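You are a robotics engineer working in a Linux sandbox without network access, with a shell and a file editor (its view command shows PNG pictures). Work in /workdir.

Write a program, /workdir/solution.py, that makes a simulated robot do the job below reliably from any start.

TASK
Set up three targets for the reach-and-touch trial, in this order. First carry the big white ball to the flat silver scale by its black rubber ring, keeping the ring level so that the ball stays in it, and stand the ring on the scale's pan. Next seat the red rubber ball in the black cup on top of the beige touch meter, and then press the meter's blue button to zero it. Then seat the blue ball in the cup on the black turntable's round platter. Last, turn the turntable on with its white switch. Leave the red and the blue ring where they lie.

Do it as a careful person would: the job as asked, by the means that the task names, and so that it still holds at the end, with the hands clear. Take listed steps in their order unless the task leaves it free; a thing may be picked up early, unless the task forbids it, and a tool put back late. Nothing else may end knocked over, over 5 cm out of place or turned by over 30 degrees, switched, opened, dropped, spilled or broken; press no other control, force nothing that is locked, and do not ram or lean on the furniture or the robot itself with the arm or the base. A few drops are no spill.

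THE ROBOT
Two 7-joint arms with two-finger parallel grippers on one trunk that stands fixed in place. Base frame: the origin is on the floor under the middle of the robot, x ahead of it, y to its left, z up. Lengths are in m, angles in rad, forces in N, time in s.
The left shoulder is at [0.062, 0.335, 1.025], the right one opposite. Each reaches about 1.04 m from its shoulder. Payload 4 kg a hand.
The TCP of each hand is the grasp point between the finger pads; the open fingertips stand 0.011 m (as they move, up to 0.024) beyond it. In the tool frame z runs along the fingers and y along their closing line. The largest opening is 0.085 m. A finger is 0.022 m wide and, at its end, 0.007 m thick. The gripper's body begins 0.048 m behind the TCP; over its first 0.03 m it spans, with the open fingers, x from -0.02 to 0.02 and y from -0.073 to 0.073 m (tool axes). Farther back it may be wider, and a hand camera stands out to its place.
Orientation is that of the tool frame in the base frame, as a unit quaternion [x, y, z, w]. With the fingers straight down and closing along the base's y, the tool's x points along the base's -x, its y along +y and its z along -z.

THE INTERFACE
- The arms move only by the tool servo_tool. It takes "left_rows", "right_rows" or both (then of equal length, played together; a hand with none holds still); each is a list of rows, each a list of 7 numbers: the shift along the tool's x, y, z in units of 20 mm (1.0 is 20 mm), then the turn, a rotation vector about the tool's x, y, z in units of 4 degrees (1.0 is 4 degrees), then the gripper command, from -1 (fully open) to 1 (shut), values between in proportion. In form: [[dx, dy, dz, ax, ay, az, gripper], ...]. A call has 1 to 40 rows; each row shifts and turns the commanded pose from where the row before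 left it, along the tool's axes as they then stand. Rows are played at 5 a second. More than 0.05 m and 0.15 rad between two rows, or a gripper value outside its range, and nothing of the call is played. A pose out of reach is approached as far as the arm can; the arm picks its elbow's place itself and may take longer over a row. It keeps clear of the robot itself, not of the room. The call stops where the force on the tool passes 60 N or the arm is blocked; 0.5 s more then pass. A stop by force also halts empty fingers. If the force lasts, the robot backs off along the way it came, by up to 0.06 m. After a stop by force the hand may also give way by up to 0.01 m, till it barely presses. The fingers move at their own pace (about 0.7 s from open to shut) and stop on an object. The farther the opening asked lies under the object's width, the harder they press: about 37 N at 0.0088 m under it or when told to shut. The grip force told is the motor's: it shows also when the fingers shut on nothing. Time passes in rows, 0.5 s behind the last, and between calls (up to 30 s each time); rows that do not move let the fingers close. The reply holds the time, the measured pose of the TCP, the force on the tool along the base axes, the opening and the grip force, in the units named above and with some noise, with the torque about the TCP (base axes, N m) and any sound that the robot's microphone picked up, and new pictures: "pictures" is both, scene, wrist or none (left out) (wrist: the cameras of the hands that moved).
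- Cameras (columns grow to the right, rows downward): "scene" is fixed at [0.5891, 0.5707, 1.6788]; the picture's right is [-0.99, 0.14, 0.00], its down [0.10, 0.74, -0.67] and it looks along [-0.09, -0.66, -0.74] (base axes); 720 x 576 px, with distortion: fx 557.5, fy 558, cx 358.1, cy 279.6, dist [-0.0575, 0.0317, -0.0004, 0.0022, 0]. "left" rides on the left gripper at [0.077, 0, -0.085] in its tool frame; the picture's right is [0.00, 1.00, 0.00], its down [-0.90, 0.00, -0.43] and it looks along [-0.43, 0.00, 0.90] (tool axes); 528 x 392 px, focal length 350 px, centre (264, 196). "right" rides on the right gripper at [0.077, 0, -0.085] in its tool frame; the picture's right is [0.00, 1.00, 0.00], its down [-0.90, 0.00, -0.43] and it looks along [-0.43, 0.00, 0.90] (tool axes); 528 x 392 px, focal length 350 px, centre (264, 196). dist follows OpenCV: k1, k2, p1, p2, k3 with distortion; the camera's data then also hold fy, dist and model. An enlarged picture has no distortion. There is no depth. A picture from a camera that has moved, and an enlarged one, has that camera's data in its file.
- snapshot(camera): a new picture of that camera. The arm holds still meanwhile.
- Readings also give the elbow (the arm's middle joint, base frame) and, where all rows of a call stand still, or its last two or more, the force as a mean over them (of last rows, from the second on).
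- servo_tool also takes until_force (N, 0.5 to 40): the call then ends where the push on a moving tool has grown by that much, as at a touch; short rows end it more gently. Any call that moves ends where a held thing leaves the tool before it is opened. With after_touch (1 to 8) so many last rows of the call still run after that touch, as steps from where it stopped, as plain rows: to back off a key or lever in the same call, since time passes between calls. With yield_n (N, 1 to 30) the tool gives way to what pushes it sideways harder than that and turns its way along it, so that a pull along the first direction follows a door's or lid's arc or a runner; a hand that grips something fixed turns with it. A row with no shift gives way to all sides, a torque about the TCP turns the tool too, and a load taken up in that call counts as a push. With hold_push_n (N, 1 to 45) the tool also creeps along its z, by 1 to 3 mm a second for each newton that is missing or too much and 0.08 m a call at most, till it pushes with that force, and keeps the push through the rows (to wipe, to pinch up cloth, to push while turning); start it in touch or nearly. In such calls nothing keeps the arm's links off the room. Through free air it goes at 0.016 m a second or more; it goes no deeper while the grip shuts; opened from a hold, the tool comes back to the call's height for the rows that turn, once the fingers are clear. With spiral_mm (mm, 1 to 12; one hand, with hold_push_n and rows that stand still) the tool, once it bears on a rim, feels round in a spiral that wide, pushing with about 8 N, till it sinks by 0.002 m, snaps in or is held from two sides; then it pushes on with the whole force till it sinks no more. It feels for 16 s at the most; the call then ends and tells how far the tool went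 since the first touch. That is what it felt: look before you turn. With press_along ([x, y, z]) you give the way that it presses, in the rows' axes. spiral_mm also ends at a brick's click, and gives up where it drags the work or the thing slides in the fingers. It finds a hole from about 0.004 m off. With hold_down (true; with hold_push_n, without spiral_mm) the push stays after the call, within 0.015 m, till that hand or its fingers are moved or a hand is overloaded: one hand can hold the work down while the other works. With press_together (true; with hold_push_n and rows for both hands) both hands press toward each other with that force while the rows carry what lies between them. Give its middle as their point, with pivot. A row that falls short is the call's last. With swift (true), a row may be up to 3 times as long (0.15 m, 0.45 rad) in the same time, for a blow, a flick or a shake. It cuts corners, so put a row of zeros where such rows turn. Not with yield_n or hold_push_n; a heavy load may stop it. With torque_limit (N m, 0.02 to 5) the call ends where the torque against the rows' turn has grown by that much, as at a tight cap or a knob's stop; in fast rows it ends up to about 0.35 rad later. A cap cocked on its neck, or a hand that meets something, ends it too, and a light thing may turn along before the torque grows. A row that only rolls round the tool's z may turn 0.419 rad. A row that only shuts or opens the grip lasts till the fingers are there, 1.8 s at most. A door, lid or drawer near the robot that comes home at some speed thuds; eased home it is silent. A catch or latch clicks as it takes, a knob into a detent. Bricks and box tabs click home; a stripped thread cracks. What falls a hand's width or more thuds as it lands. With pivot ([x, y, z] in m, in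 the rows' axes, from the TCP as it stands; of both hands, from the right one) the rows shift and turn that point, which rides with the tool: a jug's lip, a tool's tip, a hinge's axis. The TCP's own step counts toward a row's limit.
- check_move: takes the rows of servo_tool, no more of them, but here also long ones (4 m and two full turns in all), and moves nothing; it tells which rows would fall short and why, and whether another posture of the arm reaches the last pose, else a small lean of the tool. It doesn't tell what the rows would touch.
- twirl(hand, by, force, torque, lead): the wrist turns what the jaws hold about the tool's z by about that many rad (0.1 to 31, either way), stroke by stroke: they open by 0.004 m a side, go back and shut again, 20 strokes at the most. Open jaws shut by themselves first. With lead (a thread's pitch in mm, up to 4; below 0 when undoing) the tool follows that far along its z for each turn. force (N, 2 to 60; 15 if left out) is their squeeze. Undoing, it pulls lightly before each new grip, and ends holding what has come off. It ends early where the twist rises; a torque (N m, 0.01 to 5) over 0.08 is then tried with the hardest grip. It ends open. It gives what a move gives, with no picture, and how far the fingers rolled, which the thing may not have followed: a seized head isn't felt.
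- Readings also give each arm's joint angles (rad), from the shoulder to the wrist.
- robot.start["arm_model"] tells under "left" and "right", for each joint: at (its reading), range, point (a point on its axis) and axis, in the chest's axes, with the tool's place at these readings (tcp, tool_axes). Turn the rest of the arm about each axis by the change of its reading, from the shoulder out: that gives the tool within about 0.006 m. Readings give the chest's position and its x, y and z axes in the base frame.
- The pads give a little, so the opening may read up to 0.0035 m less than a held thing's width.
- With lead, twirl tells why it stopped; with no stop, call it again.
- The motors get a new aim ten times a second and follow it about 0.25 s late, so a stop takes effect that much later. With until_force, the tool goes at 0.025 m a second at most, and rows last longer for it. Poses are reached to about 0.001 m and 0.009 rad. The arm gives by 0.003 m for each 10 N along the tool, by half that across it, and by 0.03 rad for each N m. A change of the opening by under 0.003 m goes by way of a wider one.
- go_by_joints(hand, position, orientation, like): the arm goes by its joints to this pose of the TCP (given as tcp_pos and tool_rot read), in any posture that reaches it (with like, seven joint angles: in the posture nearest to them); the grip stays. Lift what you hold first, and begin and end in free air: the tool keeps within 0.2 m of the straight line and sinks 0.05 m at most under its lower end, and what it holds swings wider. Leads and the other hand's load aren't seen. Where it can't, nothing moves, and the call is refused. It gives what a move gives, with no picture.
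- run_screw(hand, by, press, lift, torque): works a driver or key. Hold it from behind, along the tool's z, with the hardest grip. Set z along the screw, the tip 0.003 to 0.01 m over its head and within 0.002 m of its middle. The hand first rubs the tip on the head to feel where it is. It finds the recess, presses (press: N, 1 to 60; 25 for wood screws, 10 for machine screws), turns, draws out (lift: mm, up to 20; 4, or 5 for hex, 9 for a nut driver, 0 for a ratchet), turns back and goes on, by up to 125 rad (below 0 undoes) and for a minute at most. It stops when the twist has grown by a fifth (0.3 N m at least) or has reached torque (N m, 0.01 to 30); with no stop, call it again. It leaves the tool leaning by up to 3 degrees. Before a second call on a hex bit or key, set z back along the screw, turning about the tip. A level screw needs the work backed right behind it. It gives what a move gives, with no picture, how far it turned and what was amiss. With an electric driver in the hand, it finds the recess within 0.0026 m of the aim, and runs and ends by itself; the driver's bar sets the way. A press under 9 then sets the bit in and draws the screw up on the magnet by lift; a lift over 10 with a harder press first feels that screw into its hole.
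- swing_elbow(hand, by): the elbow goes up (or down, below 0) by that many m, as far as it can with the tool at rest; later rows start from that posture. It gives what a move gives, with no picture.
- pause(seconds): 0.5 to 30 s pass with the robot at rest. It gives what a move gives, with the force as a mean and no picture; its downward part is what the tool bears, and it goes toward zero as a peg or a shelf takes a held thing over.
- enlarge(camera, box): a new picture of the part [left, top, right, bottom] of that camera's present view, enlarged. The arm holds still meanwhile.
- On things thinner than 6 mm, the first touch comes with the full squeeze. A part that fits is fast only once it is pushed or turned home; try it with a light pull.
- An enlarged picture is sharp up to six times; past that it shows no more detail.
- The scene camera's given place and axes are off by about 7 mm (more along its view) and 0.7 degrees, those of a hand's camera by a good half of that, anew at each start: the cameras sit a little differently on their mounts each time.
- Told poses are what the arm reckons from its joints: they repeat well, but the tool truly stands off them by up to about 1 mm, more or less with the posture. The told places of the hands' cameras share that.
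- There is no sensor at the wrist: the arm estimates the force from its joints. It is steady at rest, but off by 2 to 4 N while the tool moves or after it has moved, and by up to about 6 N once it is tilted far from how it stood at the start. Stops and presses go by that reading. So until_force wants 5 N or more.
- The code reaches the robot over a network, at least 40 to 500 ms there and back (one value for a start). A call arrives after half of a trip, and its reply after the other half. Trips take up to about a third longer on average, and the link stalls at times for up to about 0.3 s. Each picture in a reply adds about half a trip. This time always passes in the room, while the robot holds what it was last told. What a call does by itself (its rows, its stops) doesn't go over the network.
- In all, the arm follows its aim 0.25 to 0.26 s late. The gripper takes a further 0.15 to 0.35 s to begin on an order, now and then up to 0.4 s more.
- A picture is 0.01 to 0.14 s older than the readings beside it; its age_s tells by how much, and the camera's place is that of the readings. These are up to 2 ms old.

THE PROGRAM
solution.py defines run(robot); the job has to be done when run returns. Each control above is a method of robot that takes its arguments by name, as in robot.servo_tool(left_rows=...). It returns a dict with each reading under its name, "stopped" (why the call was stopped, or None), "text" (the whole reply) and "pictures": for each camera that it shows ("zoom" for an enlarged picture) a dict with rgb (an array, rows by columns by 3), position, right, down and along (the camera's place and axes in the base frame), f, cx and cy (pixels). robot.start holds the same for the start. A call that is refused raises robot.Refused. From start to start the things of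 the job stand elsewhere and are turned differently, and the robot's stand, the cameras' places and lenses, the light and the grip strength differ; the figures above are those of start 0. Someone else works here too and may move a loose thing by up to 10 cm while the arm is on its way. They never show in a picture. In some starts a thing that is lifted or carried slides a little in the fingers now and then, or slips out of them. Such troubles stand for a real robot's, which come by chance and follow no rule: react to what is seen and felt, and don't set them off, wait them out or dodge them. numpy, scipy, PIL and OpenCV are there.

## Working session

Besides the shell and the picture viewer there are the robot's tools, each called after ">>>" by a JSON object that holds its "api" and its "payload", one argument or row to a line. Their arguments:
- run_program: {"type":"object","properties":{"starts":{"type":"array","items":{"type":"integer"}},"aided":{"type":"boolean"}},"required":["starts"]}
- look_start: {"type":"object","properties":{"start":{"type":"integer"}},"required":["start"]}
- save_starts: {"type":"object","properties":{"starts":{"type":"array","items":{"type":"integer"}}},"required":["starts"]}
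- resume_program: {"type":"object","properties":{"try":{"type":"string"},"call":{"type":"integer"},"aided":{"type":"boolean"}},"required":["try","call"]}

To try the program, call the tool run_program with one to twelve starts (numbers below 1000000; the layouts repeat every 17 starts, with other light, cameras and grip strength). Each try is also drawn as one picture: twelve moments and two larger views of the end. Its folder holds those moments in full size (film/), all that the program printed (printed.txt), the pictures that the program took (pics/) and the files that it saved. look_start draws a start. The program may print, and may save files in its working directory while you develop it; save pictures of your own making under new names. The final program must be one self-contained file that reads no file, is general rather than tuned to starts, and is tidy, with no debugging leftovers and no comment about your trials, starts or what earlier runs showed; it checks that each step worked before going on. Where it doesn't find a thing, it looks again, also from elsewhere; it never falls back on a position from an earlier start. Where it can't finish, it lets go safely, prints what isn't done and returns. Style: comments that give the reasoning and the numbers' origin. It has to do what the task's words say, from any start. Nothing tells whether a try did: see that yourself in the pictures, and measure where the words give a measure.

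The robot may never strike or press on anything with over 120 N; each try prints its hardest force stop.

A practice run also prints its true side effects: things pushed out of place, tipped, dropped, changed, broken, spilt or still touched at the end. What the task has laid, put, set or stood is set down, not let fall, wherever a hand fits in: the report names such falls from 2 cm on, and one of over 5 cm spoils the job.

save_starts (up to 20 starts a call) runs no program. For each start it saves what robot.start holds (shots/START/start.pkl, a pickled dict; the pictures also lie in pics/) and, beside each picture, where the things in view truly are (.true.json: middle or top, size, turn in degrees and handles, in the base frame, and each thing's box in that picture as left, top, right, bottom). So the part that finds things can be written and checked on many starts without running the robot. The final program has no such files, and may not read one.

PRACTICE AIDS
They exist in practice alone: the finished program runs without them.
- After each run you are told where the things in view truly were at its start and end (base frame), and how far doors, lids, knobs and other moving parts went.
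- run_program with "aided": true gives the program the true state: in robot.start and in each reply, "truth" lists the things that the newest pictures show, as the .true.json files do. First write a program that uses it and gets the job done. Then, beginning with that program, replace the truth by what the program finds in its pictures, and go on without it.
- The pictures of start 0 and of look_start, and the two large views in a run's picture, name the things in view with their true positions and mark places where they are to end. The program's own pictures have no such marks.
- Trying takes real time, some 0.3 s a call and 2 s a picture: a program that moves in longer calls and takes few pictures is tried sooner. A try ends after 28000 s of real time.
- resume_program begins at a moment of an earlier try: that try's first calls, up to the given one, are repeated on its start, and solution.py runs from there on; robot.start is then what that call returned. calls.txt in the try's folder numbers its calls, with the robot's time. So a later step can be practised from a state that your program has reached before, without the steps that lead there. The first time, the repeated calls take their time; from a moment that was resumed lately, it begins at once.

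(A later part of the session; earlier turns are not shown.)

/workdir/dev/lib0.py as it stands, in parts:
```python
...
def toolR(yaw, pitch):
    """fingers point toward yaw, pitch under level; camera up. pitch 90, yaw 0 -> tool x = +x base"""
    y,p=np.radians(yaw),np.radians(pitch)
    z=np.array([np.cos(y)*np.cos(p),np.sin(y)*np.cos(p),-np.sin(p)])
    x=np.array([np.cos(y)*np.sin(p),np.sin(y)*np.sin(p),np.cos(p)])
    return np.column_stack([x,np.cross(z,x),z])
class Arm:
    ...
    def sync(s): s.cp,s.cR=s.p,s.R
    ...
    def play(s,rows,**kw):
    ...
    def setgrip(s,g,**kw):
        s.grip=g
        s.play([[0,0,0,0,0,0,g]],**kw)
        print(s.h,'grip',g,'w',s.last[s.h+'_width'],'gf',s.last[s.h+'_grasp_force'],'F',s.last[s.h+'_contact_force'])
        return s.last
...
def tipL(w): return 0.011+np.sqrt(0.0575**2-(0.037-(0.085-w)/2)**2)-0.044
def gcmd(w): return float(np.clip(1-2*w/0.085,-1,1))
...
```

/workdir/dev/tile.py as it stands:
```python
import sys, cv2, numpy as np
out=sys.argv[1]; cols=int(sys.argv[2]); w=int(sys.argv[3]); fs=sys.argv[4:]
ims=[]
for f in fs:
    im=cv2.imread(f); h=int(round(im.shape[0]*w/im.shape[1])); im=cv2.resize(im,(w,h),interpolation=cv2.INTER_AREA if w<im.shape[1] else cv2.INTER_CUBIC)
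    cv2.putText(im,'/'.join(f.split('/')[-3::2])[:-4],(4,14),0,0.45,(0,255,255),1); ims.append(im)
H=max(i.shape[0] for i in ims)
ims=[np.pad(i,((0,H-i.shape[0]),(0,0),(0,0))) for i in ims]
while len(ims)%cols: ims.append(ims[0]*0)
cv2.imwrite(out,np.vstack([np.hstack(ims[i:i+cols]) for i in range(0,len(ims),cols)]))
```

```bash
cd /workdir; cat > dev/e5.py <<'E'
SH={'right':np.array([0.06,-0.333,1.025]),'left':np.array([0.06,0.333,1.025])}
def camtcp(c,R): return np.array(c)-R@[0.077,0,-0.085]
def lookat(P,yaw,pitch,dist):
    R=toolR(yaw,pitch);al=R@[-0.43,0,0.903]
    return camtcp(np.array(P)-al*dist,R),R
def reach(h,p,R): return np.linalg.norm(p-0.309*R[:,2]-SH[h])
def run(robot):
    A={h:Arm(robot,h) for h in ('right','left')};a=A['right'];b=A['left']
    T={}
    def upd(r):
        for t in r.get('truth') or []:
            n=t['name'];c=np.array(t.get('centre',t.get('top')))
            if n=='rubber ball ring': continue
            if n in T and np.linalg.norm(T[n]-c)>0.004: print('MOVED',n,T[n],c,r['time'])
            T[n]=c
            if n=='zero button':T['zt']=np.array(t['handles'][0])
        return r
    def odd(r):
        for l in r['text'].split('\n'):
            if not l.startswith(('time','left_','right_','chest','right joints','left joints')):print('   >',l[:200])
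    def go(a,p,R,**k):
        r=upd(a.go(p,R,**k));odd(r)
        print('     q',r[a.h+'_joint angles'],'elbow',r[a.h+'_elbow'])
        return r
    upd(robot.start)
    rings=[np.array(t['centre']) for t in robot.start['truth'] if t['name']=='rubber ball ring']
    rows=[[0,0,0,0,0,-45/9,-1]]*9
    r=robot.servo_tool(left_rows=rows,right_rows=rows);odd(r)
    for x in (a,b): x.last=r;x.sync()
    R=toolR(0,64.6)
    go(b,camtcp([0.42,0.22,1.30],R),R,pictures='wrist')
    go(b,camtcp([0.68,0.22,1.30],R),R,pictures='wrist')
    go(b,camtcp([0.50,0.42,1.30],R),R)
    go(a,camtcp([0.42,-0.08,1.30],R),R,pictures='wrist')
    go(a,camtcp([0.66,-0.20,1.30],R),R,pictures='both')
    if 'white ball' not in T: T['white ball']=min(rings,key=lambda c:c[1]-c[0])+[0,0,.045]
    W=T['white ball']
    go(a,*lookat(W,-25,65,0.24),pictures='wrist')
    go(a,*lookat(W,60,65,0.24),pictures='wrist')
    yaw=50;th=26
    def tcp(yaw,xe,zc,ring):
        t=np.radians(th);u=np.array([np.cos(np.radians(yaw)),np.sin(np.radians(yaw)),0]);R=toolR(yaw,th)
        xc=xe-(0.014-zc)*np.tan(t)
        return ring+u*xc+[0,0,zc]+0.011*R[:,0]-tipL(0.078)*R[:,2],R
    ring=np.r_[T['white ball'][:2],0.85]
    go(a,*tcp(yaw,-0.06,0.07,ring),pictures='wrist')
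    ring=np.r_[T['white ball'][:2],0.85]
    go(a,*tcp(yaw,-0.04,0.004,ring),step=0.02)
    a.play(a.rows([(a.cp-[0,0,0.010],None)],step=0.0007),until_force=5);print('touch',a.p-tcp(yaw,-0.04,0,ring)[0])
    go(a,*tcp(yaw,-0.04,0.0008,ring),pictures='wrist')
    ring=np.r_[T['white ball'][:2],0.85]
    xe=-0.006
    for i in range(4):
        go(a,*tcp(yaw,xe,0.0008,ring),step=0.008)
        r=upd(a.setgrip(-0.65,pictures='wrist'))
        if r['right_width']>0.079: xe-=0.004
        elif r['right_width']<0.0735: xe+=0.003
        else:break
        a.setgrip(-1)
    go(a,*tcp(yaw,xe,0.02,ring),step=0.006,pictures='wrist')
    go(a,*tcp(yaw,xe,0.08,ring),step=0.015)
    pan=T['bench scale pan']
    y2=next(y for y in (50,60,70,80,90) if reach('right',*tcp(y,xe,0,pan))>0.29)
    r=go(a,*tcp(y2,xe,0.062,pan),step=0.02,pictures='both');print('gf',r['right_grasp_force'],[t for t in r['truth'] if 'ring' in t['name'] or 'white' in t['name']])
    pan=T['bench scale pan']
    go(a,*tcp(y2,xe,0.005,pan),step=0.012)
    a.play(a.rows([(a.cp-[0,0,0.010],None)],step=0.0007),until_force=5);print('touch',a.p-tcp(y2,xe,0,pan)[0]);odd(a.last)
    a.setgrip(-1)
    go(a,a.cp-a.cR[:,2]*0.06,a.cR,step=0.01,pictures='wrist')
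    go(a,a.cp+[0,0,0.14],a.cR,pictures='both')
    def ball(a,name,cupname,rad):
        B=T[name];S=SH[a.h]
        yaw=np.degrees(np.arctan2(*(B-S)[1::-1]))
        go(a,*lookat(B,yaw,72,0.26),pictures='wrist')
        B=T[name];R=toolR(yaw,72)
        go(a,B-R[:,2]*0.06,R,pictures='wrist')
        B=T[name]
        go(a,B-R[:,2]*0.0105,R,step=0.015)
        upd(a.setgrip(gcmd(2*rad-0.010),pictures='wrist'))
        go(a,a.cp+[0,0,0.025],R,step=0.008,pictures='wrist')
        C=T[cupname]+[0,0,rad]
        go(a,np.r_[a.cp[:2],C[2]+0.045],R,step=0.02)
        yaw=np.degrees(np.arctan2(*(C-S)[1::-1]))
        pitch=next(p for p in (72,65,60,55,50,45) if reach(a.h,C+[0,0,.04],toolR(yaw,p))<0.69)
        R=toolR(yaw,pitch)
        go(a,C-R[:,2]*0.0105+[0,0,0.035]-0.06*np.r_[R[:2,2],0]/np.linalg.norm(R[:2,2]),R,step=0.025,pictures='wrist')
        go(a,C-R[:,2]*0.0105+[0,0,0.035],R,step=0.025)
        go(a,C-R[:,2]*0.0105+[0,0,0.006],R,step=0.01)
        a.play(a.rows([(a.cp-[0,0,0.014],None)],step=0.001),until_force=5);print('touch',a.p-(C-R[:,2]*0.0105));odd(a.last)
        a.setgrip(-1)
        go(a,a.cp-R[:,2]*0.06+[0,0,.04],R,step=0.02,pictures='wrist');print(name,T[name])
    ball(a,'red ball','touch meter seat',0.03)
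    Z=T['zt'];yaw=np.degrees(np.arctan2(*(Z-SH['right'])[1::-1]));R=toolR(yaw,78)
    go(a,*lookat(Z+[0.02,0.02,0],yaw,78,0.24),pictures='wrist')
    a.setgrip(1)
    p=Z-0.024*R[:,2]+0.004*R[:,0]
    go(a,p+[0,0,0.008],R,step=0.02,pictures='wrist')
    a.play(a.rows([(a.cp-[0,0,0.02],None)],step=0.001),until_force=10);print('press',a.p-p,a.last['right_contact_force']);odd(a.last)
    go(a,p+[0,0,0.02],R)
    a.grip=-1
    go(a,*lookat(Z+[0.02,0.02,0],yaw,78,0.24),pictures='wrist')
    go(a,[0.5,-0.42,1.15],toolR(0,70))
    ball(b,'blue ball','turntable cup',0.028)
    S=T['turntable switch']+[0.005,0,-0.01];R=toolR(0,82)
    go(b,*lookat(S+[0.02,0,0],0,70,0.22),pictures='wrist')
    b.setgrip(1)
    p=S+[-0.02,0,0.008]-0.024*R[:,2]-0.011*R[:,0]+[0,0,.003]
    go(b,p+[0,0,.03],R)
    go(b,p,R,step=0.01,pictures='wrist')
    b.play(b.rows([(b.cp+[0.024,0,0],None)],step=0.0015),until_force=10);print('push',b.p-p,b.last['left_contact_force']);odd(b.last)
    go(b,p+[0,0,0.03],R)
    b.grip=-1
    go(b,*lookat(S+[0.02,0,0],0,70,0.22),pictures='wrist')
    go(b,camtcp([0.68,0.22,1.30],toolR(0,64.6)),toolR(0,64.6),pictures='wrist')
    upd(robot.snapshot(camera='left'))
E
cat dev/lib0.py dev/e5.py > solution.py
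```

```text
(no output)
```

>>> {"api": "run_program", "payload": {
  "starts": [0],
  "aided": true
}}

```text
start 0: the program crashed; ended at 126 s after 62 calls; force stops 0; side effects: none; picture: runs/006_start0/film.png
truly, at the start (base frame, m): rubber ball ring middle [0.76, -0.32, 0.857], turned -90.0 degrees; bench scale pan top [0.538, -0.103, 0.868], turned -90.0 degrees; red ball middle [0.57, -0.28, 0.88], turned -90.0 degrees; touch meter seat top [0.81, -0.07, 0.917], turned -90.0 degrees; zero button middle [0.679, -0.115, 0.909], slid to -0.0 (shut 0.0, open 0.004); blue ball middle [0.53, 0.18, 0.878], turned -90.0 degrees; turntable cup top [0.825, 0.145, 0.914], turned -90.0 degrees; turntable switch middle [0.672, 0.27, 0.905], turned to -25.0 degrees (shut -25.0, open 25.0); rubber ball ring middle [0.53, 0.18, 0.857], turned -90.0 degrees; speed dial middle [0.678, 0.12, 0.91], turned to -50.0 degrees (shut -50.0, open 50.0); bench scale middle [0.52, -0.103, 0.859], turned -90.0 degrees; bench scale tare button middle [0.434, -0.158, 0.869], slid to -0.0 (shut 0.0, open 0.002)
truly, at the end (base frame, m): rubber ball ring middle [0.541, -0.1, 0.875], turned -80.0 degrees; red ball middle [0.81, -0.07, 0.947], turned -76.0 degrees; touch meter seat top [0.81, -0.07, 0.917], turned -90.0 degrees; blue ball middle [0.808, 0.147, 0.941], turned -107.0 degrees; turntable cup top [0.809, 0.148, 0.914], turned -111.0 degrees; turntable switch middle [0.682, 0.27, 0.905], turned to 25.0 degrees (shut -25.0, open 25.0); speed dial middle [0.678, 0.12, 0.91], turned to -50.0 degrees (shut -50.0, open 50.0); rubber ball ring middle [0.57, -0.28, 0.857], turned -90.0 degrees; turntable platter middle [0.822, 0.183, 0.906],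 turned to 338.6 degrees (shut 0.0, open 360.0); rubber ball ring middle [0.53, 0.18, 0.857], turned -90.0 degrees; reset button middle [0.78, 0.385, 0.899], slid to -0.0 (shut 0.0, open 0.004); touch meter switch middle [0.683, -0.022, 0.91], turned to 25.0 degrees (shut -25.0, open 25.0); bench scale tare button middle [0.434, -0.158, 0.869], slid to -0.0 (shut 0.0, open 0.002); white ball middle [0.541, -0.1, 0.92], turned -81.0 degrees; roll timer switch middle [0.773, 0.455, 0.9], turned to -25.0 degrees (shut -25.0, open 25.0); touch probe middle [0.51, 0.406, 0.86], turned -90.0 degrees
truly, parts that move: zero button slides from 0 (shut) to 4 (open) mm: -0 at the start, -0 to 3.7 on the way, -0 at the end; turntable switch turns from -25 (shut) to 25 (open) degrees: -25 at the start, -25 to 25 on the way, 25 at the end; speed dial turns from -50 (shut) to 50 (open) degrees: -50 at the start, -50 to -50 on the way, -50 at the end; bench scale tare button slides from 0 (shut) to 2 (open) mm: -0 at the start, -0 to -0 on the way, -0 at the end; turntable platter turns from 0 (shut) to 360 (open) degrees: 0 at the start, -0.7 to 338.6 on the way, 338.6 at the end; reset button slides from 0 (shut) to 4 (open) mm: -0 at the start, -0 to -0 on the way, -0 at the end; touch meter switch turns from -25 (shut) to 25 (open) degrees: 25 at the start, 25 to 25 on the way, 25 at the end; roll timer switch turns from -25 (shut) to 25 (open) degrees: -25 at the start, -25 to -25 on the way, -25 at the end
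 -0.04] F [-3.1, -0.3, -2.1] w 0.0852 t 113.0
     q [0.351, 0.538, 0.403, 1.346, -0.239, 0.955, 0.068] elbow [0.266, 0.261, 1.3849]
left grip 1 w 0.0 gf 26.9 F [-2.7, -0.3, -2.1]
left go [0.6428 0.27   0.9582] err mm [-1.6 -0.1  0.8] rot [0.11 0.43 0.12] F [2.0, 0.7, -1.1] w 0.0 t 116.2
     q [0.335, 0.641, 0.414, 1.283, -0.265, 1.138, 0.082] elbow [0.3011, 0.2518, 1.3611]
left go [0.6428 0.27   0.9282] err mm [-0.9 -0.7  1.2] rot [-0.01  0.55  0.11] F [0.2, 0.1, -1.8] w 0.0 t 117.7
     q [0.332, 0.668, 0.4, 1.332, -0.276, 1.063, 0.093] elbow [0.31, 0.2499, 1.353]
push [ 0.0223 -0.0012  0.0018] [-4.2, -0.7, -0.9]
   > heard: click
left go [0.6428 0.27   0.9582] err mm [-1.5 -0.3  0.6] rot [0.11 0.32 0.12] F [0.0, 0.3, -1.5] w 0.0 t 122.7
MOVED blue ball [0.825 0.144 0.941] [0.867 0.209 0.941] 122.7
MOVED turntable cup [0.824 0.145 0.914] [0.866 0.208 0.914] 122.7
MOVED turntable switch [0.672 0.27  0.905] [0.682 0.27  0.905] 122.7
MOVED turntable platter [0.825 0.182 0.906] [0.832 0.193 0.906] 122.7
     q [0.332, 0.639, 0.403, 1.285, -0.257, 1.133, 0.077] elbow [0.3009, 0.2529, 1.361]
left go [0.6747 0.27   1.0078] err mm [-0.6 -0.6  0.6] rot [-0.23  0.55 -0.04] F [-2.2, 2.2, -2.5] w 0.0848 t 124.3
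MOVED blue ball [0.867 0.209 0.941] [0.802 0.23  0.941] 124.3
MOVED turntable cup [0.866 0.208 0.914] [0.803 0.229 0.914] 124.3
MOVED turntable platter [0.832 0.193 0.906] [0.821 0.197 0.906] 124.3
     q [0.356, 0.543, 0.414, 1.337, -0.246, 0.967, 0.072] elbow [0.268, 0.2591, 1.384]
left go [0.6469 0.22   1.1902] err mm [ 1.  -0.4  1.5] rot [-0.22  0.58 -0.05] F [-2.3, -0.5, -3.8] w 0.0848 t 126.0
MOVED blue ball [0.802 0.23  0.941] [0.793 0.157 0.941] 126.0
MOVED turntable cup [0.803 0.229 0.914] [0.793 0.158 0.914] 126.0
MOVED turntable platter [0.821 0.197 0.906] [0.82  0.184 0.906] 126.0
     q [0.496, 0.408, 0.482, 0.995, -0.155, 1.346, -0.089] elbow [0.2117, 0.2539, 1.4101]
Traceback (most recent call last):
  File "solution.py", line 211, in run
    upd(robot.snapshot(camera='left'))
    ~~~^^^^^^^^^^^^^^^^^^^^^^^^^^^^^^^
  File "solution.py", line 110, in upd
    if n in T and np.linalg.norm(T[n]-c)>0.004: print('MOVED',n,T[n],c,r['time'])
                                                                       ~^^^^^^^^
KeyError: 'time'
```

```bash
cd /workdir; sed -e 's/right //; s/left //; s/rot \[[^]]*\]//' runs/006_start0/printed.txt | grep -v '^     q' | cut -c1-150
```

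```text
go [0.3869 0.22   1.1902] err mm [-0.  -0.9  0. ]  F [-2.4, -1.1, -4.5] w 0.0852 t 5.3
go [0.6469 0.22   1.1902] err mm [ 1.6 -1.9  1.1]  F [-2.2, 1.9, -3.8] w 0.0852 t 7.5
go [0.4669 0.42   1.1902] err mm [2.1 0.1 1.1]  F [-3.7, 2.2, -3.2] w 0.0852 t 9.8
go [ 0.3869 -0.08    1.1902] err mm [ 2.3 -1.8  1.5]  F [-0.8, 0.6, -0.3] w 0.0852 t 13.8
go [ 0.6269 -0.2     1.1902] err mm [ 2.4 -2.7 -0.4]  F [-0.4, -0.8, 0.8] w 0.0852 t 15.9
go [ 0.7311 -0.3065  1.0325] err mm [ 0.7 -0.1 -0.2]  F [-1.4, -0.6, -1.0] w 0.0852 t 18.8
go [ 0.744  -0.3476  1.0325] err mm [ 0.5 -0.3 -1.4]  F [1.7, -0.7, 0.1] w 0.0852 t 23.3
go [ 0.7342 -0.3508  0.9359] err mm [-0.5  0.3 -1.1]  F [-0.5, -1.6, 0.8] w 0.0852 t 25.3
go [ 0.7263 -0.3601  0.8699] err mm [-1.1  0.3 -0.8]  F [-0.1, -1.5, -0.2] w 0.0852 t 26.8
STOP stopped in row 12 (hand): the force on the tool changed by as much as was 
touch [-0.0002  0.0019 -0.0012]
go [ 0.7253 -0.3613  0.8667] err mm [ 0.2 -0.3 -0.3]  F [-1.0, -0.3, 0.1] w 0.0852 t 30.7
go [ 0.7472 -0.3353  0.8667] err mm [ 0.4  0.3 -0. ]  F [0.3, -1.0, -1.2] w 0.0852 t 32.4
grip -0.65 w 0.076 gf 17.4 F [0.2, -1.3, -0.2]
MOVED white ball [ 0.76  -0.32   0.902] [ 0.763 -0.317  0.905] 33.7
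go [ 0.7532 -0.3281  0.8859] err mm [ 0.9 -0.5 -0.2]  F [-0.1, -1.4, -1.7] w 0.076 t 35.2
MOVED white ball [ 0.763 -0.317  0.905] [ 0.769 -0.31   0.923] 35.2
go [ 0.772  -0.3057  0.9459] err mm [ 0.2 -0.6  0.3]  F [0.6, -0.8, -0.9] w 0.076 t 37.0
MOVED white ball [ 0.769 -0.31   0.923] [ 0.787 -0.288  0.984] 37.0
go [ 0.5429 -0.0944  0.9459] err mm [ 1.4 -0.4  1.9]  F [1.2, -1.2, -0.4] w 0.076 t 40.9
MOVED white ball [ 0.787 -0.288  0.984] [ 0.556 -0.074  0.986] 40.9
gf 17.6 [{'name': 'rubber ball ring', 'centre': [0.555, -0.077, 0.938], 'size': [0.079, 0.079, 0.014], 'yaw': -80.0, 'tilt': 1, 'foot_top_z': [0.93, 0
go [ 0.529  -0.1185  0.8889] err mm [1.8 0.  0.4]  F [1.4, -1.2, -2.0] w 0.076 t 42.9
MOVED white ball [ 0.556 -0.074  0.986] [ 0.542 -0.098  0.927] 42.9
STOP stopped in row 13 (hand): the force on the tool changed by as much as was 
touch [0.0027 0.0031 0.001 ]
   > stopped in row 13 (hand): the force on the tool changed by as much as was asked; the commanded pose now lies on the row's line, as far along as t
grip -1 w 0.0852 gf 0.0 F [0.4, -2.4, -1.0]
go [ 0.5034 -0.1643  0.9108] err mm [ 0.  -0.5  0.3]  F [0.7, -0.4, -1.4] w 0.0852 t 49.5
MOVED white ball [ 0.542 -0.098  0.927] [ 0.541 -0.1    0.92 ] 49.5
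go [ 0.5034 -0.1643  1.0508] err mm [ 0.7 -0.5  0.5]  F [0.6, -1.9, -1.4] w 0.0852 t 51.2
go [ 0.5569 -0.2814  1.0332] err mm [-0.4 -0.6 -0.2]  F [-0.6, 0.2, -1.3] w 0.0852 t 54.5
go [ 0.5516 -0.2819  0.9371] err mm [-0.6 -1.   0.6]  F [0.6, -1.3, 0.8] w 0.0852 t 55.8
go [ 0.5668 -0.2803  0.89  ] err mm [-1.2 -0.5 -0.1]  F [0.5, -1.6, -0.2] w 0.0852 t 57.4
grip -0.17647058823529393 w 0.0596 gf 29.8 F [0.8, -1.2, -0.3]
go [ 0.5668 -0.2803  0.915 ] err mm [-0.9 -0.7  0.2]  F [1.3, -1.1, -1.7] w 0.0596 t 60.4
MOVED red ball [ 0.57 -0.28  0.88] [ 0.57  -0.28   0.905] 60.4
go [ 0.5668 -0.2803  0.992 ] err mm [-0.8 -0.5  0.6]  F [0.0, -0.7, -1.8] w 0.0596 t 61.9
MOVED red ball [ 0.57  -0.28   0.905] [ 0.57  -0.28   0.983] 61.9
go [ 0.7484 -0.0916  0.9911] err mm [-0.1 -1.  -2.1]  F [-0.1, -2.5, -0.7] w 0.0596 t 64.9
MOVED red ball [ 0.57  -0.28   0.983] [ 0.754 -0.09   0.98 ] 64.9
go [ 0.805  -0.0717  0.9911] err mm [ 0.1 -1.2 -1.7]  F [-0.8, -0.1, -0.2] w 0.0596 t 66.5
MOVED red ball [ 0.754 -0.09   0.98 ] [ 0.811 -0.07   0.981] 66.5
MOVED lens cap [0.97  0.005 0.902] [1.    0.07  0.895] 66.5
MOVED camera lens [0.97  0.005 0.877] [1.    0.07  0.874] 66.5
go [ 0.805  -0.0717  0.9621] err mm [-0.6 -1.2 -2. ]  F [-0.7, 0.5, -2.1] w 0.0596 t 67.7
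MOVED red ball [ 0.811 -0.07   0.981] [ 0.81  -0.07   0.951] 67.7
MOVED lens cap [1.    0.07  0.895] [0.97  0.005 0.902] 67.7
MOVED camera lens [1.    0.07  0.874] [0.97  0.005 0.877] 67.7
MOVED lens cap [0.97  0.005 0.902] [1.    0.07  0.895] 67.7
MOVED camera lens [0.97  0.005 0.877] [1.    0.07  0.874] 67.7
STOP stopped in row 13 (hand): the force on the tool changed by as much as was 
touch [-0.0001 -0.0013 -0.0024]
   > stopped in row 13 (hand): the force on the tool changed by as much as was asked; the commanded pose now lies on the row's line, as far along as t
grip -1 w 0.0852 gf 0.0 F [0.5, -0.7, 0.4]
go [ 0.7766 -0.0829  1.0457] err mm [-0.2 -0.1 -0.9]  F [0.7, -0.8, -0.5] w 0.0852 t 73.8
MOVED red ball [ 0.81  -0.07   0.951] [ 0.81  -0.07   0.947] 73.8
MOVED lens cap [1.    0.07  0.895] [0.97  0.005 0.902] 73.8
MOVED camera lens [1.    0.07  0.874] [0.97  0.005 0.877] 73.8
red ball [ 0.81  -0.07   0.947]
go [ 0.6973 -0.0956  1.0473] err mm [-0.1 -0.1 -1. ]  F [0.6, -1.0, -0.7] w 0.0852 t 75.3
grip 1 w 0.0 gf 26.3 F [1.1, -1.5, -0.8]
go [ 0.678  -0.1154  0.9453] err mm [-0.6  0.3 -1.5]  F [-1.5, 0.1, 0.8] w 0.0 t 79.2
STOP stopped in row 19 (hand): the force on the tool changed by as much as was 
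press [-0.0002 -0.     -0.0031] [0.7, 0.8, 3.5]
   > heard: click
   > stopped in row 19 (hand): the force on the tool changed by as much as was asked; the commanded pose now lies on the row's line, as far along as t
go [ 0.678  -0.1154  0.9573] err mm [-0.3  0.8 -0.7]  F [-0.1, -0.5, 0.6] w 0.0 t 84.6
go [ 0.6973 -0.0956  1.0473] err mm [-0.2  0.1 -0.7]  F [1.0, -1.4, -1.7] w 0.0852 t 86.0
go [ 0.5  -0.42  1.15] err mm [-0.9  1.3 -0.4]  F [0.9, -0.7, 1.8] w 0.0852 t 88.7
go [0.5175 0.1841 1.0312] err mm [ 1.5 -1.6  0.7]  F [-1.0, -0.1, -2.7] w 0.0852 t 91.3
go [0.5124 0.1857 0.9351] err mm [ 1.4 -0.3  0.6]  F [-0.3, 0.5, -1.2] w 0.0852 t 92.6
go [0.5269 0.181  0.888 ] err mm [ 1.3 -0.1  0.9]  F [0.8, -0.1, 0.5] w 0.0852 t 94.2
grip -0.08235294117647052 w 0.0556 gf 29.3 F [0.8, -0.7, 0.0]
go [0.5269 0.181  0.913 ] err mm [ 1.8 -0.5  1. ]  F [0.1, 0.4, -3.4] w 0.0556 t 97.2
MOVED blue ball [0.53  0.18  0.878] [0.531 0.18  0.903] 97.2
go [0.5269 0.181  0.987 ] err mm [ 0.5 -0.8  0.9]  F [-0.9, 0.3, -5.4] w 0.0556 t 98.7
MOVED blue ball [0.531 0.18  0.903] [0.53  0.18  0.976] 98.7
go [0.7616 0.1606 0.9861] err mm [ 0.9 -1.3  0.3]  F [-0.9, 1.5, -5.2] w 0.0556 t 101.4
MOVED blue ball [0.53  0.18  0.976] [0.767 0.158 0.976] 101.4
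MOVED lens cap [0.97  0.005 0.902] [1.    0.07  0.895] 101.4
MOVED lens cap [1.    0.07  0.895] [0.97  0.005 0.902] 101.4
MOVED camera lens [0.97  0.005 0.877] [1.    0.07  0.874] 101.4
MOVED camera lens [1.    0.07  0.874] [0.97  0.005 0.877] 101.4
go [0.8199 0.1463 0.9861] err mm [ 0.7 -1.8  0.8]  F [-3.8, 0.6, -3.3] w 0.0556 t 102.8
MOVED blue ball [0.767 0.158 0.976] [0.825 0.144 0.976] 102.8
MOVED lens cap [0.97  0.005 0.902] [1.    0.07  0.895] 102.8
MOVED lens cap [1.    0.07  0.895] [0.97  0.005 0.902] 102.8
MOVED camera lens [0.97  0.005 0.877] [1.    0.07  0.874] 102.8
MOVED camera lens [1.    0.07  0.874] [0.97  0.005 0.877] 102.8
go [0.8199 0.1463 0.9571] err mm [ 1.2 -2.1  0.9]  F [-1.6, 0.5, -2.4] w 0.0556 t 104.0
MOVED blue ball [0.825 0.144 0.976] [0.826 0.143 0.948] 104.0
MOVED lens cap [0.97  0.005 0.902] [1.    0.07  0.895] 104.0
MOVED lens cap [1.    0.07  0.895] [0.97  0.005 0.902] 104.0
MOVED camera lens [0.97  0.005 0.877] [1.    0.07  0.874] 104.0
MOVED camera lens [1.    0.07  0.874] [0.97  0.005 0.877] 104.0
STOP stopped in row 15 (hand): the force on the tool changed by as much as was a
touch [ 0.0015 -0.0014  0.0009]
   > stopped in row 15 (hand): the force on the tool changed by as much as was asked; the commanded pose now lies on the row's line, as far along as t
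grip -1 w 0.0852 gf 0.0 F [-0.6, 0.2, -3.6]
go [0.7923 0.1521 1.044 ] err mm [ 0.2 -0.8 -0.3]  F [-1.8, 0.2, -4.8] w 0.0852 t 111.2
MOVED blue ball [0.826 0.143 0.948] [0.825 0.144 0.941] 111.2
MOVED lens cap [0.97  0.005 0.902] [1.    0.07  0.895] 111.2
MOVED lens cap [1.    0.07  0.895] [0.97  0.005 0.902] 111.2
MOVED camera lens [0.97  0.005 0.877] [1.    0.07  0.874] 111.2
MOVED camera lens [1.    0.07  0.874] [0.97  0.005 0.877] 111.2
blue ball [0.825 0.144 0.941]
go [0.6747 0.27   1.0078] err mm [-0.7 -0.1  1.1]  F [-3.1, -0.3, -2.1] w 0.0852 t 113.0
grip 1 w 0.0 gf 26.9 F [-2.7, -0.3, -2.1]
go [0.6428 0.27   0.9582] err mm [-1.6 -0.1  0.8]  F [2.0, 0.7, -1.1] w 0.0 t 116.2
go [0.6428 0.27   0.9282] err mm [-0.9 -0.7  1.2]  F [0.2, 0.1, -1.8] w 0.0 t 117.7
push [ 0.0223 -0.0012  0.0018] [-4.2, -0.7, -0.9]
   > heard: click
go [0.6428 0.27   0.9582] err mm [-1.5 -0.3  0.6]  F [0.0, 0.3, -1.5] w 0.0 t 122.7
MOVED blue ball [0.825 0.144 0.941] [0.867 0.209 0.941] 122.7
MOVED turntable cup [0.824 0.145 0.914] [0.866 0.208 0.914] 122.7
MOVED turntable switch [0.672 0.27  0.905] [0.682 0.27  0.905] 122.7
MOVED turntable platter [0.825 0.182 0.906] [0.832 0.193 0.906] 122.7
go [0.6747 0.27   1.0078] err mm [-0.6 -0.6  0.6]  F [-2.2, 2.2, -2.5] w 0.0848 t 124.3
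MOVED blue ball [0.867 0.209 0.941] [0.802 0.23  0.941] 124.3
MOVED turntable cup [0.866 0.208 0.914] [0.803 0.229 0.914] 124.3
MOVED turntable platter [0.832 0.193 0.906] [0.821 0.197 0.906] 124.3
go [0.6469 0.22   1.1902] err mm [ 1.  -0.4  1.5]  F [-2.3, -0.5, -3.8] w 0.0848 t 126.0
MOVED blue ball [0.802 0.23  0.941] [0.793 0.157 0.941] 126.0
MOVED turntable cup [0.803 0.229 0.914] [0.793 0.158 0.914] 126.0
MOVED turntable platter [0.821 0.197 0.906] [0.82  0.184 0.906] 126.0
Traceback (most recent call last):
  File "solution.py", line 211, in run
    upd(robot.snapshot(camera='left'))
    ~~~^^^^^^^^^^^^^^^^^^^^^^^^^^^^^^^
  File "solution.py", line 110, in upd
    if n in T and np.linalg.norm(T[n]-c)>0.004: print('MOVED',n,T[n],c,r['time'])
                                                                       ~^^^^^^^^
KeyError: 'time'
```

```bash
cd /workdir; P=runs/006_start0/pics; L=($(ls $P/*_left.png $P/*_right.png | sort | grep -v 000_)); echo ${#L[@]}; python3 dev/tile.py dev/v.png 4 480 ${L[@]:0:12};  python3 dev/tile.py dev/v2.png 5 400 ${L[@]:12:20}
```

```text
33
```

View /workdir/dev/v.png

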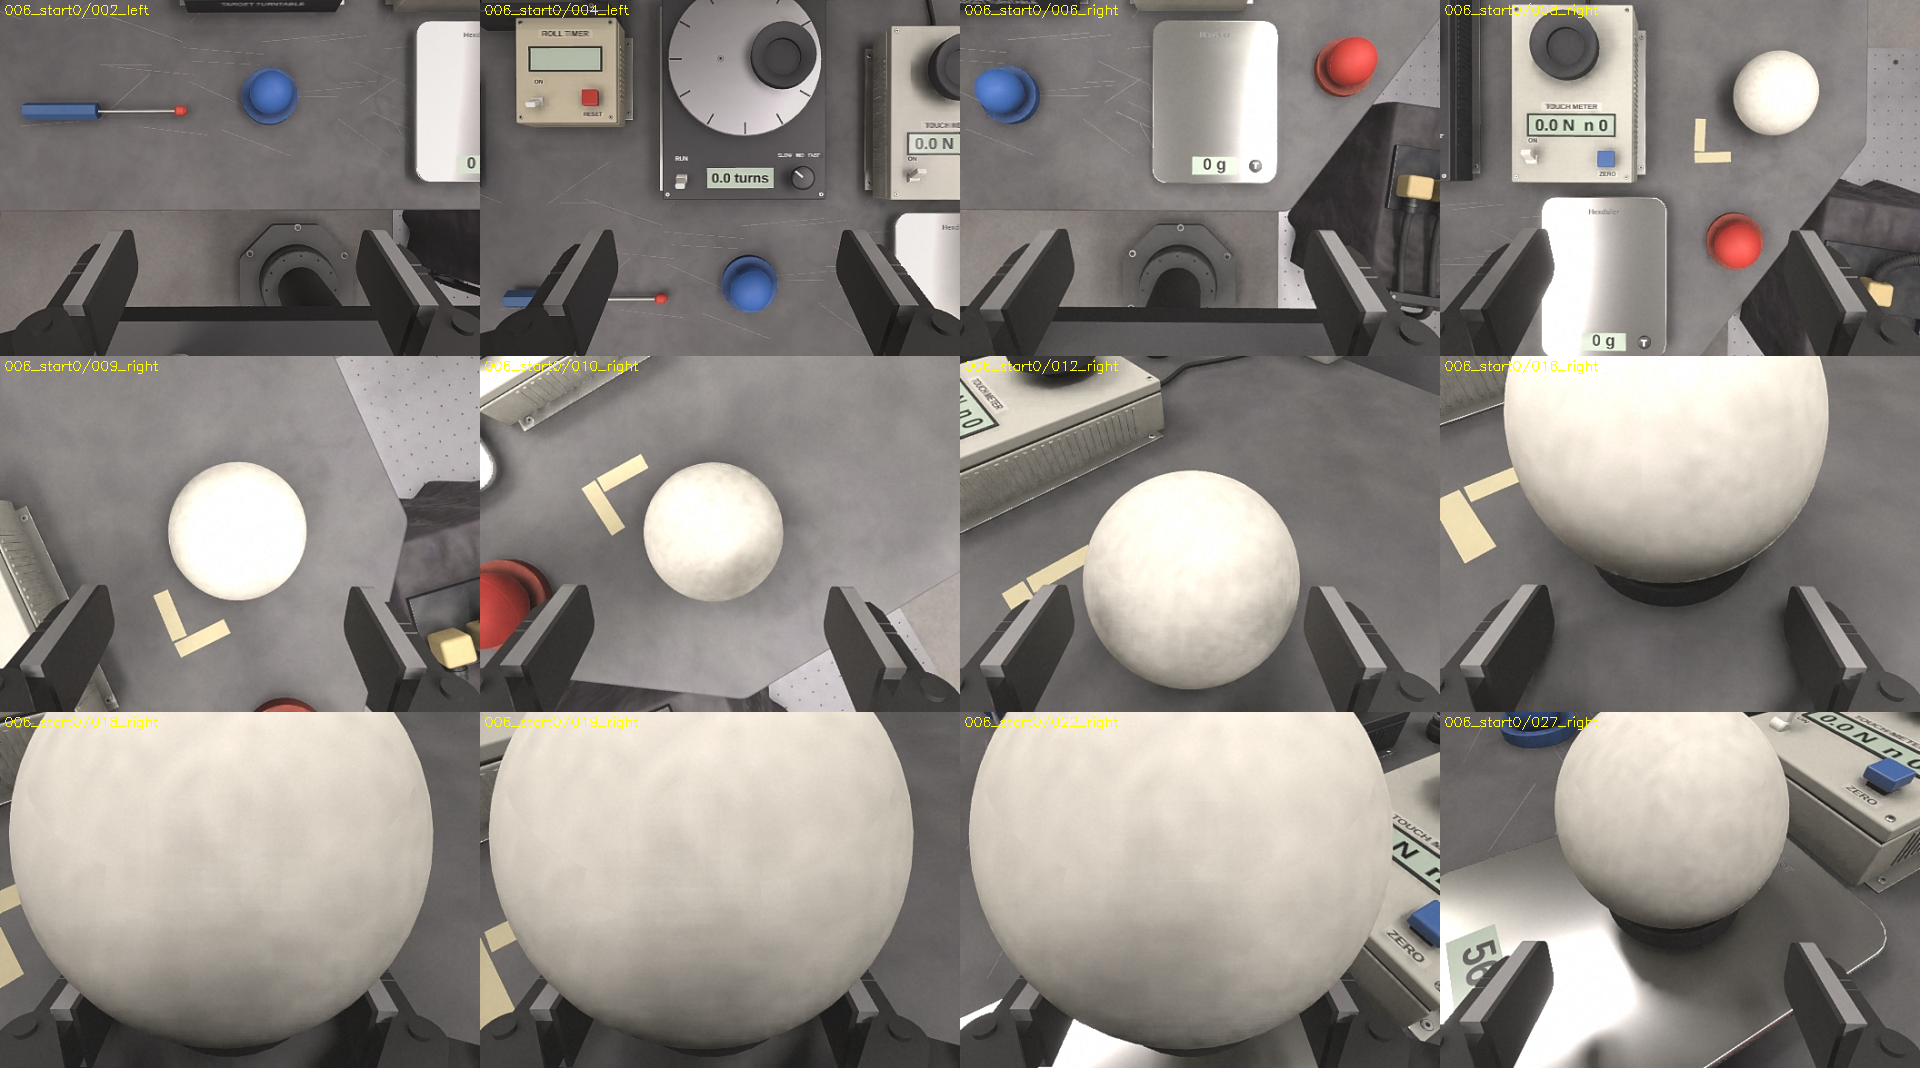

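View /workdir/dev/v2.png

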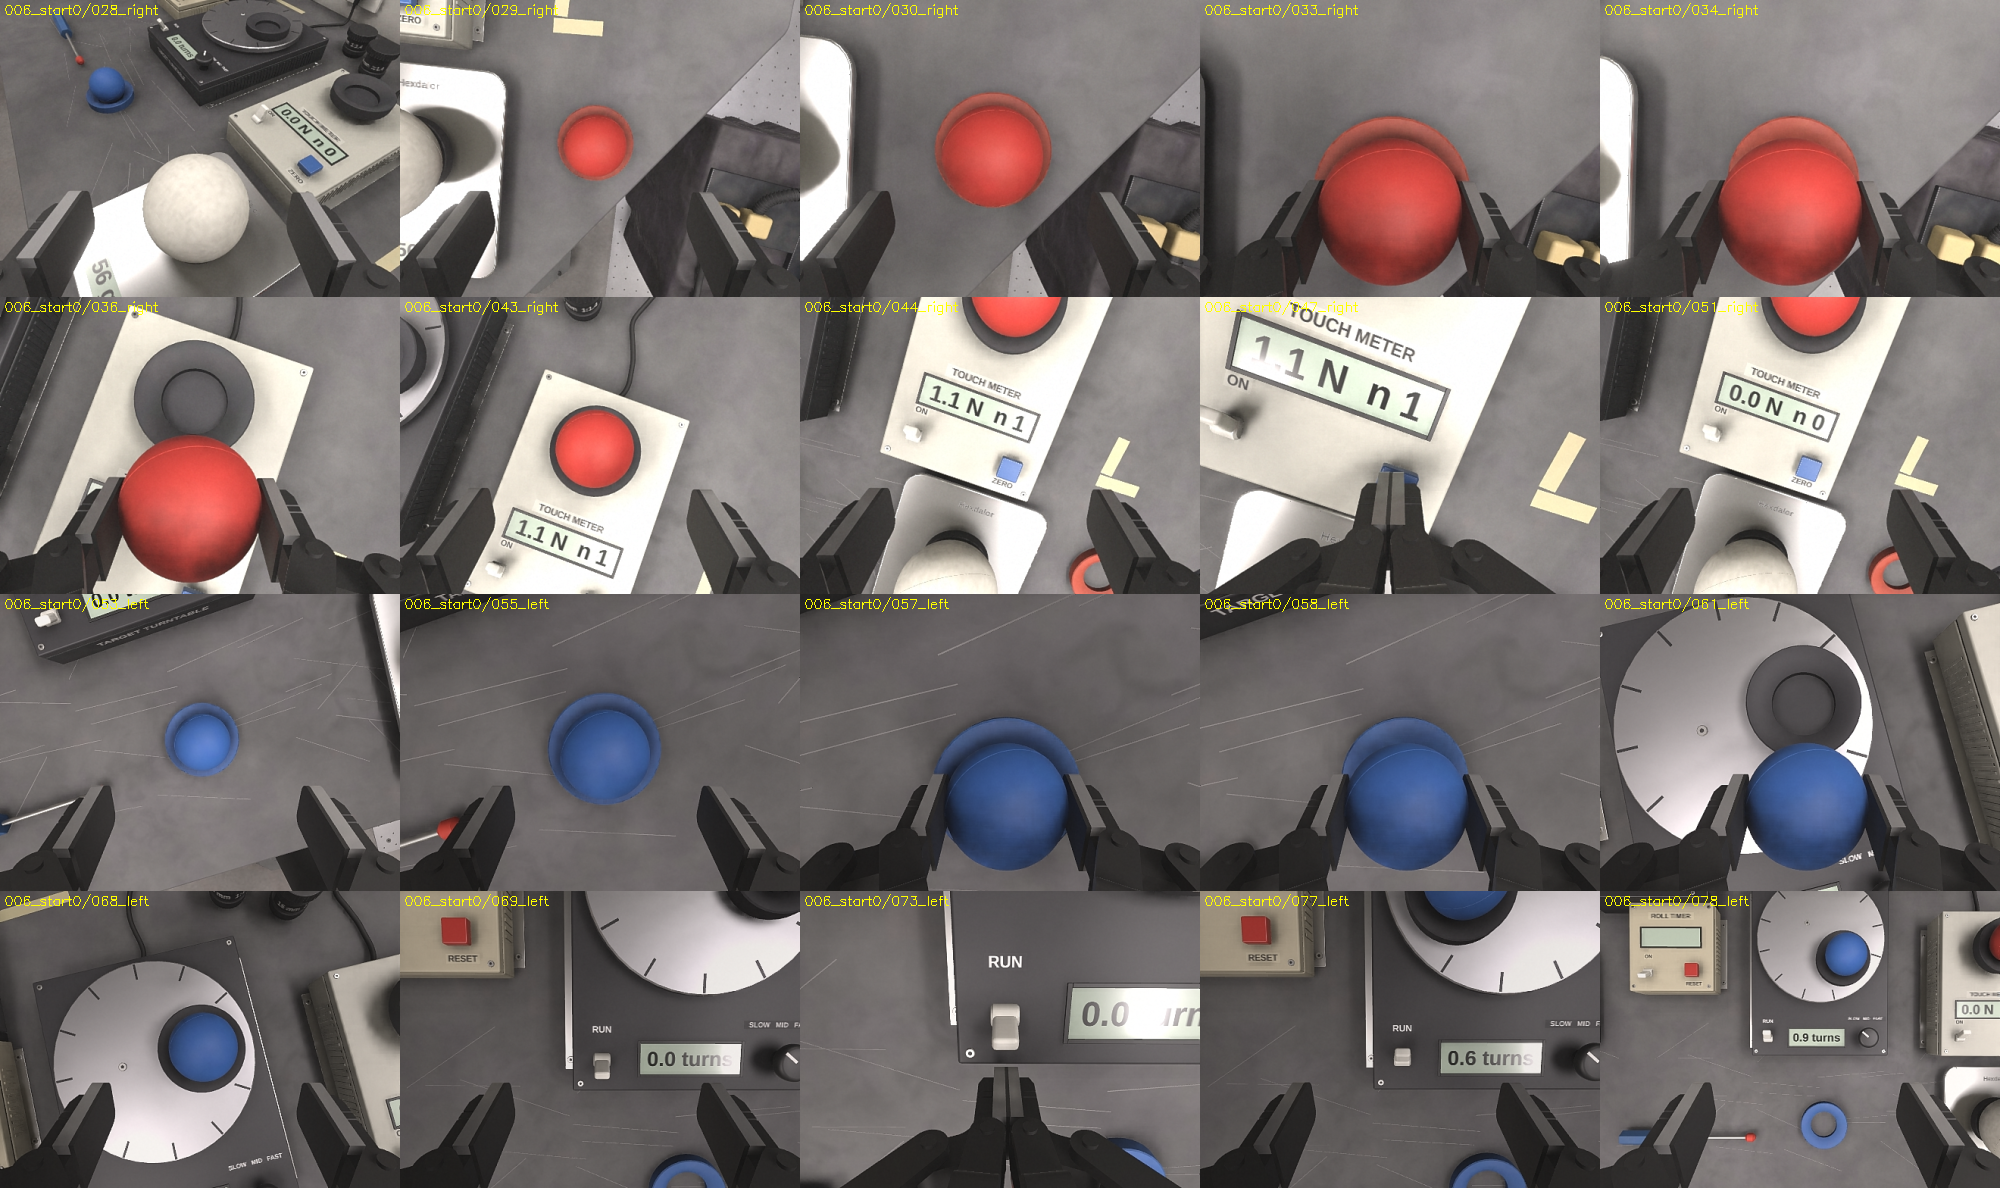

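```bash
cd /workdir; python3 - <<'E'
s=open('dev/e5.py').read()
s=s.replace("def run(robot):\n","def run(robot):\n    import sys,json\n    sys.stdout=open('log.txt','w',buffering=1)\n    TR=[]\n")
s=s.replace("            if n=='rubber ball ring': continue\n","            if n in('rubber ball ring','lens cap','camera lens','turntable platter'): continue\n")
s=s.replace("r['time'])\n            T[n]=c","r.get('time'))\n            T[n]=c")
s=s.replace("    def upd(r):\n","    def upd(r):\n        if r.get('pictures'):\n            TR.append(dict(pics={c:[float(v) for v in p['position']] for c,p in r['pictures'].items()},truth=r['truth'],time=r.get('time')));json.dump(TR,open('truth.json','w'))\n")
s=s.replace("xc=xe-(0.014-zc)*np.tan(t)","xc=xe-0.013*np.tan(t)")
s=s.replace("[0.42,0.22,1.30]","[0.45,0.22,1.33]").replace("[0.68,0.22,1.30]","[0.70,0.22,1.33]").replace("[0.42,-0.08,1.30]","[0.45,-0.08,1.33]").replace("[0.66,-0.20,1.30]","[0.68,-0.20,1.33]")
s=s.replace("    go(b,camtcp([0.50,0.42,1.30],R),R)\n","    go(b,camtcp([0.50,0.40,1.30],R),R)\n")
s=s.replace("""    r=go(a,*tcp(y2,xe,0.062,pan)""","""    go(b,*lookat(pan,-55,38,0.45),pictures='wrist')
    r=go(a,*tcp(y2,xe,0.062,pan)""")
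s=s.replace("""    pan=T['bench scale pan']
    go(a,*tcp(y2,xe,0.005,pan),step=0.012)""","""    go(a,*tcp(y2,xe,0.02,pan),step=0.012)
    upd(robot.snapshot(camera='left'))
    pan=T['bench scale pan']
    go(a,*tcp(y2,xe,0.005,pan),step=0.012,pictures='wrist')""")
s=s.replace("""    go(a,a.cp+[0,0,0.14],a.cR,pictures='both')
""","""    upd(robot.snapshot(camera='left'))
    go(b,camtcp([0.50,0.40,1.30],toolR(0,64.6)),toolR(0,64.6))
    go(a,a.cp+[0,0,0.14],a.cR,pictures='wrist')
""")
s=s.replace("        print('     q',r[a.h+'_joint angles'],'elbow',r[a.h+'_elbow'])","        print('     q',r[a.h+'_joint angles'],'elbow',r[a.h+'_elbow'],'gf',r[a.h+'_grasp_force'])")
s=s.replace("    upd(robot.snapshot(camera='left'))\n","    upd(robot.snapshot(camera='left'))\n")
open('dev/e5.py','w').write(s)
E
cat dev/lib0.py dev/e5.py > solution.py
```

```text
(no output)
```

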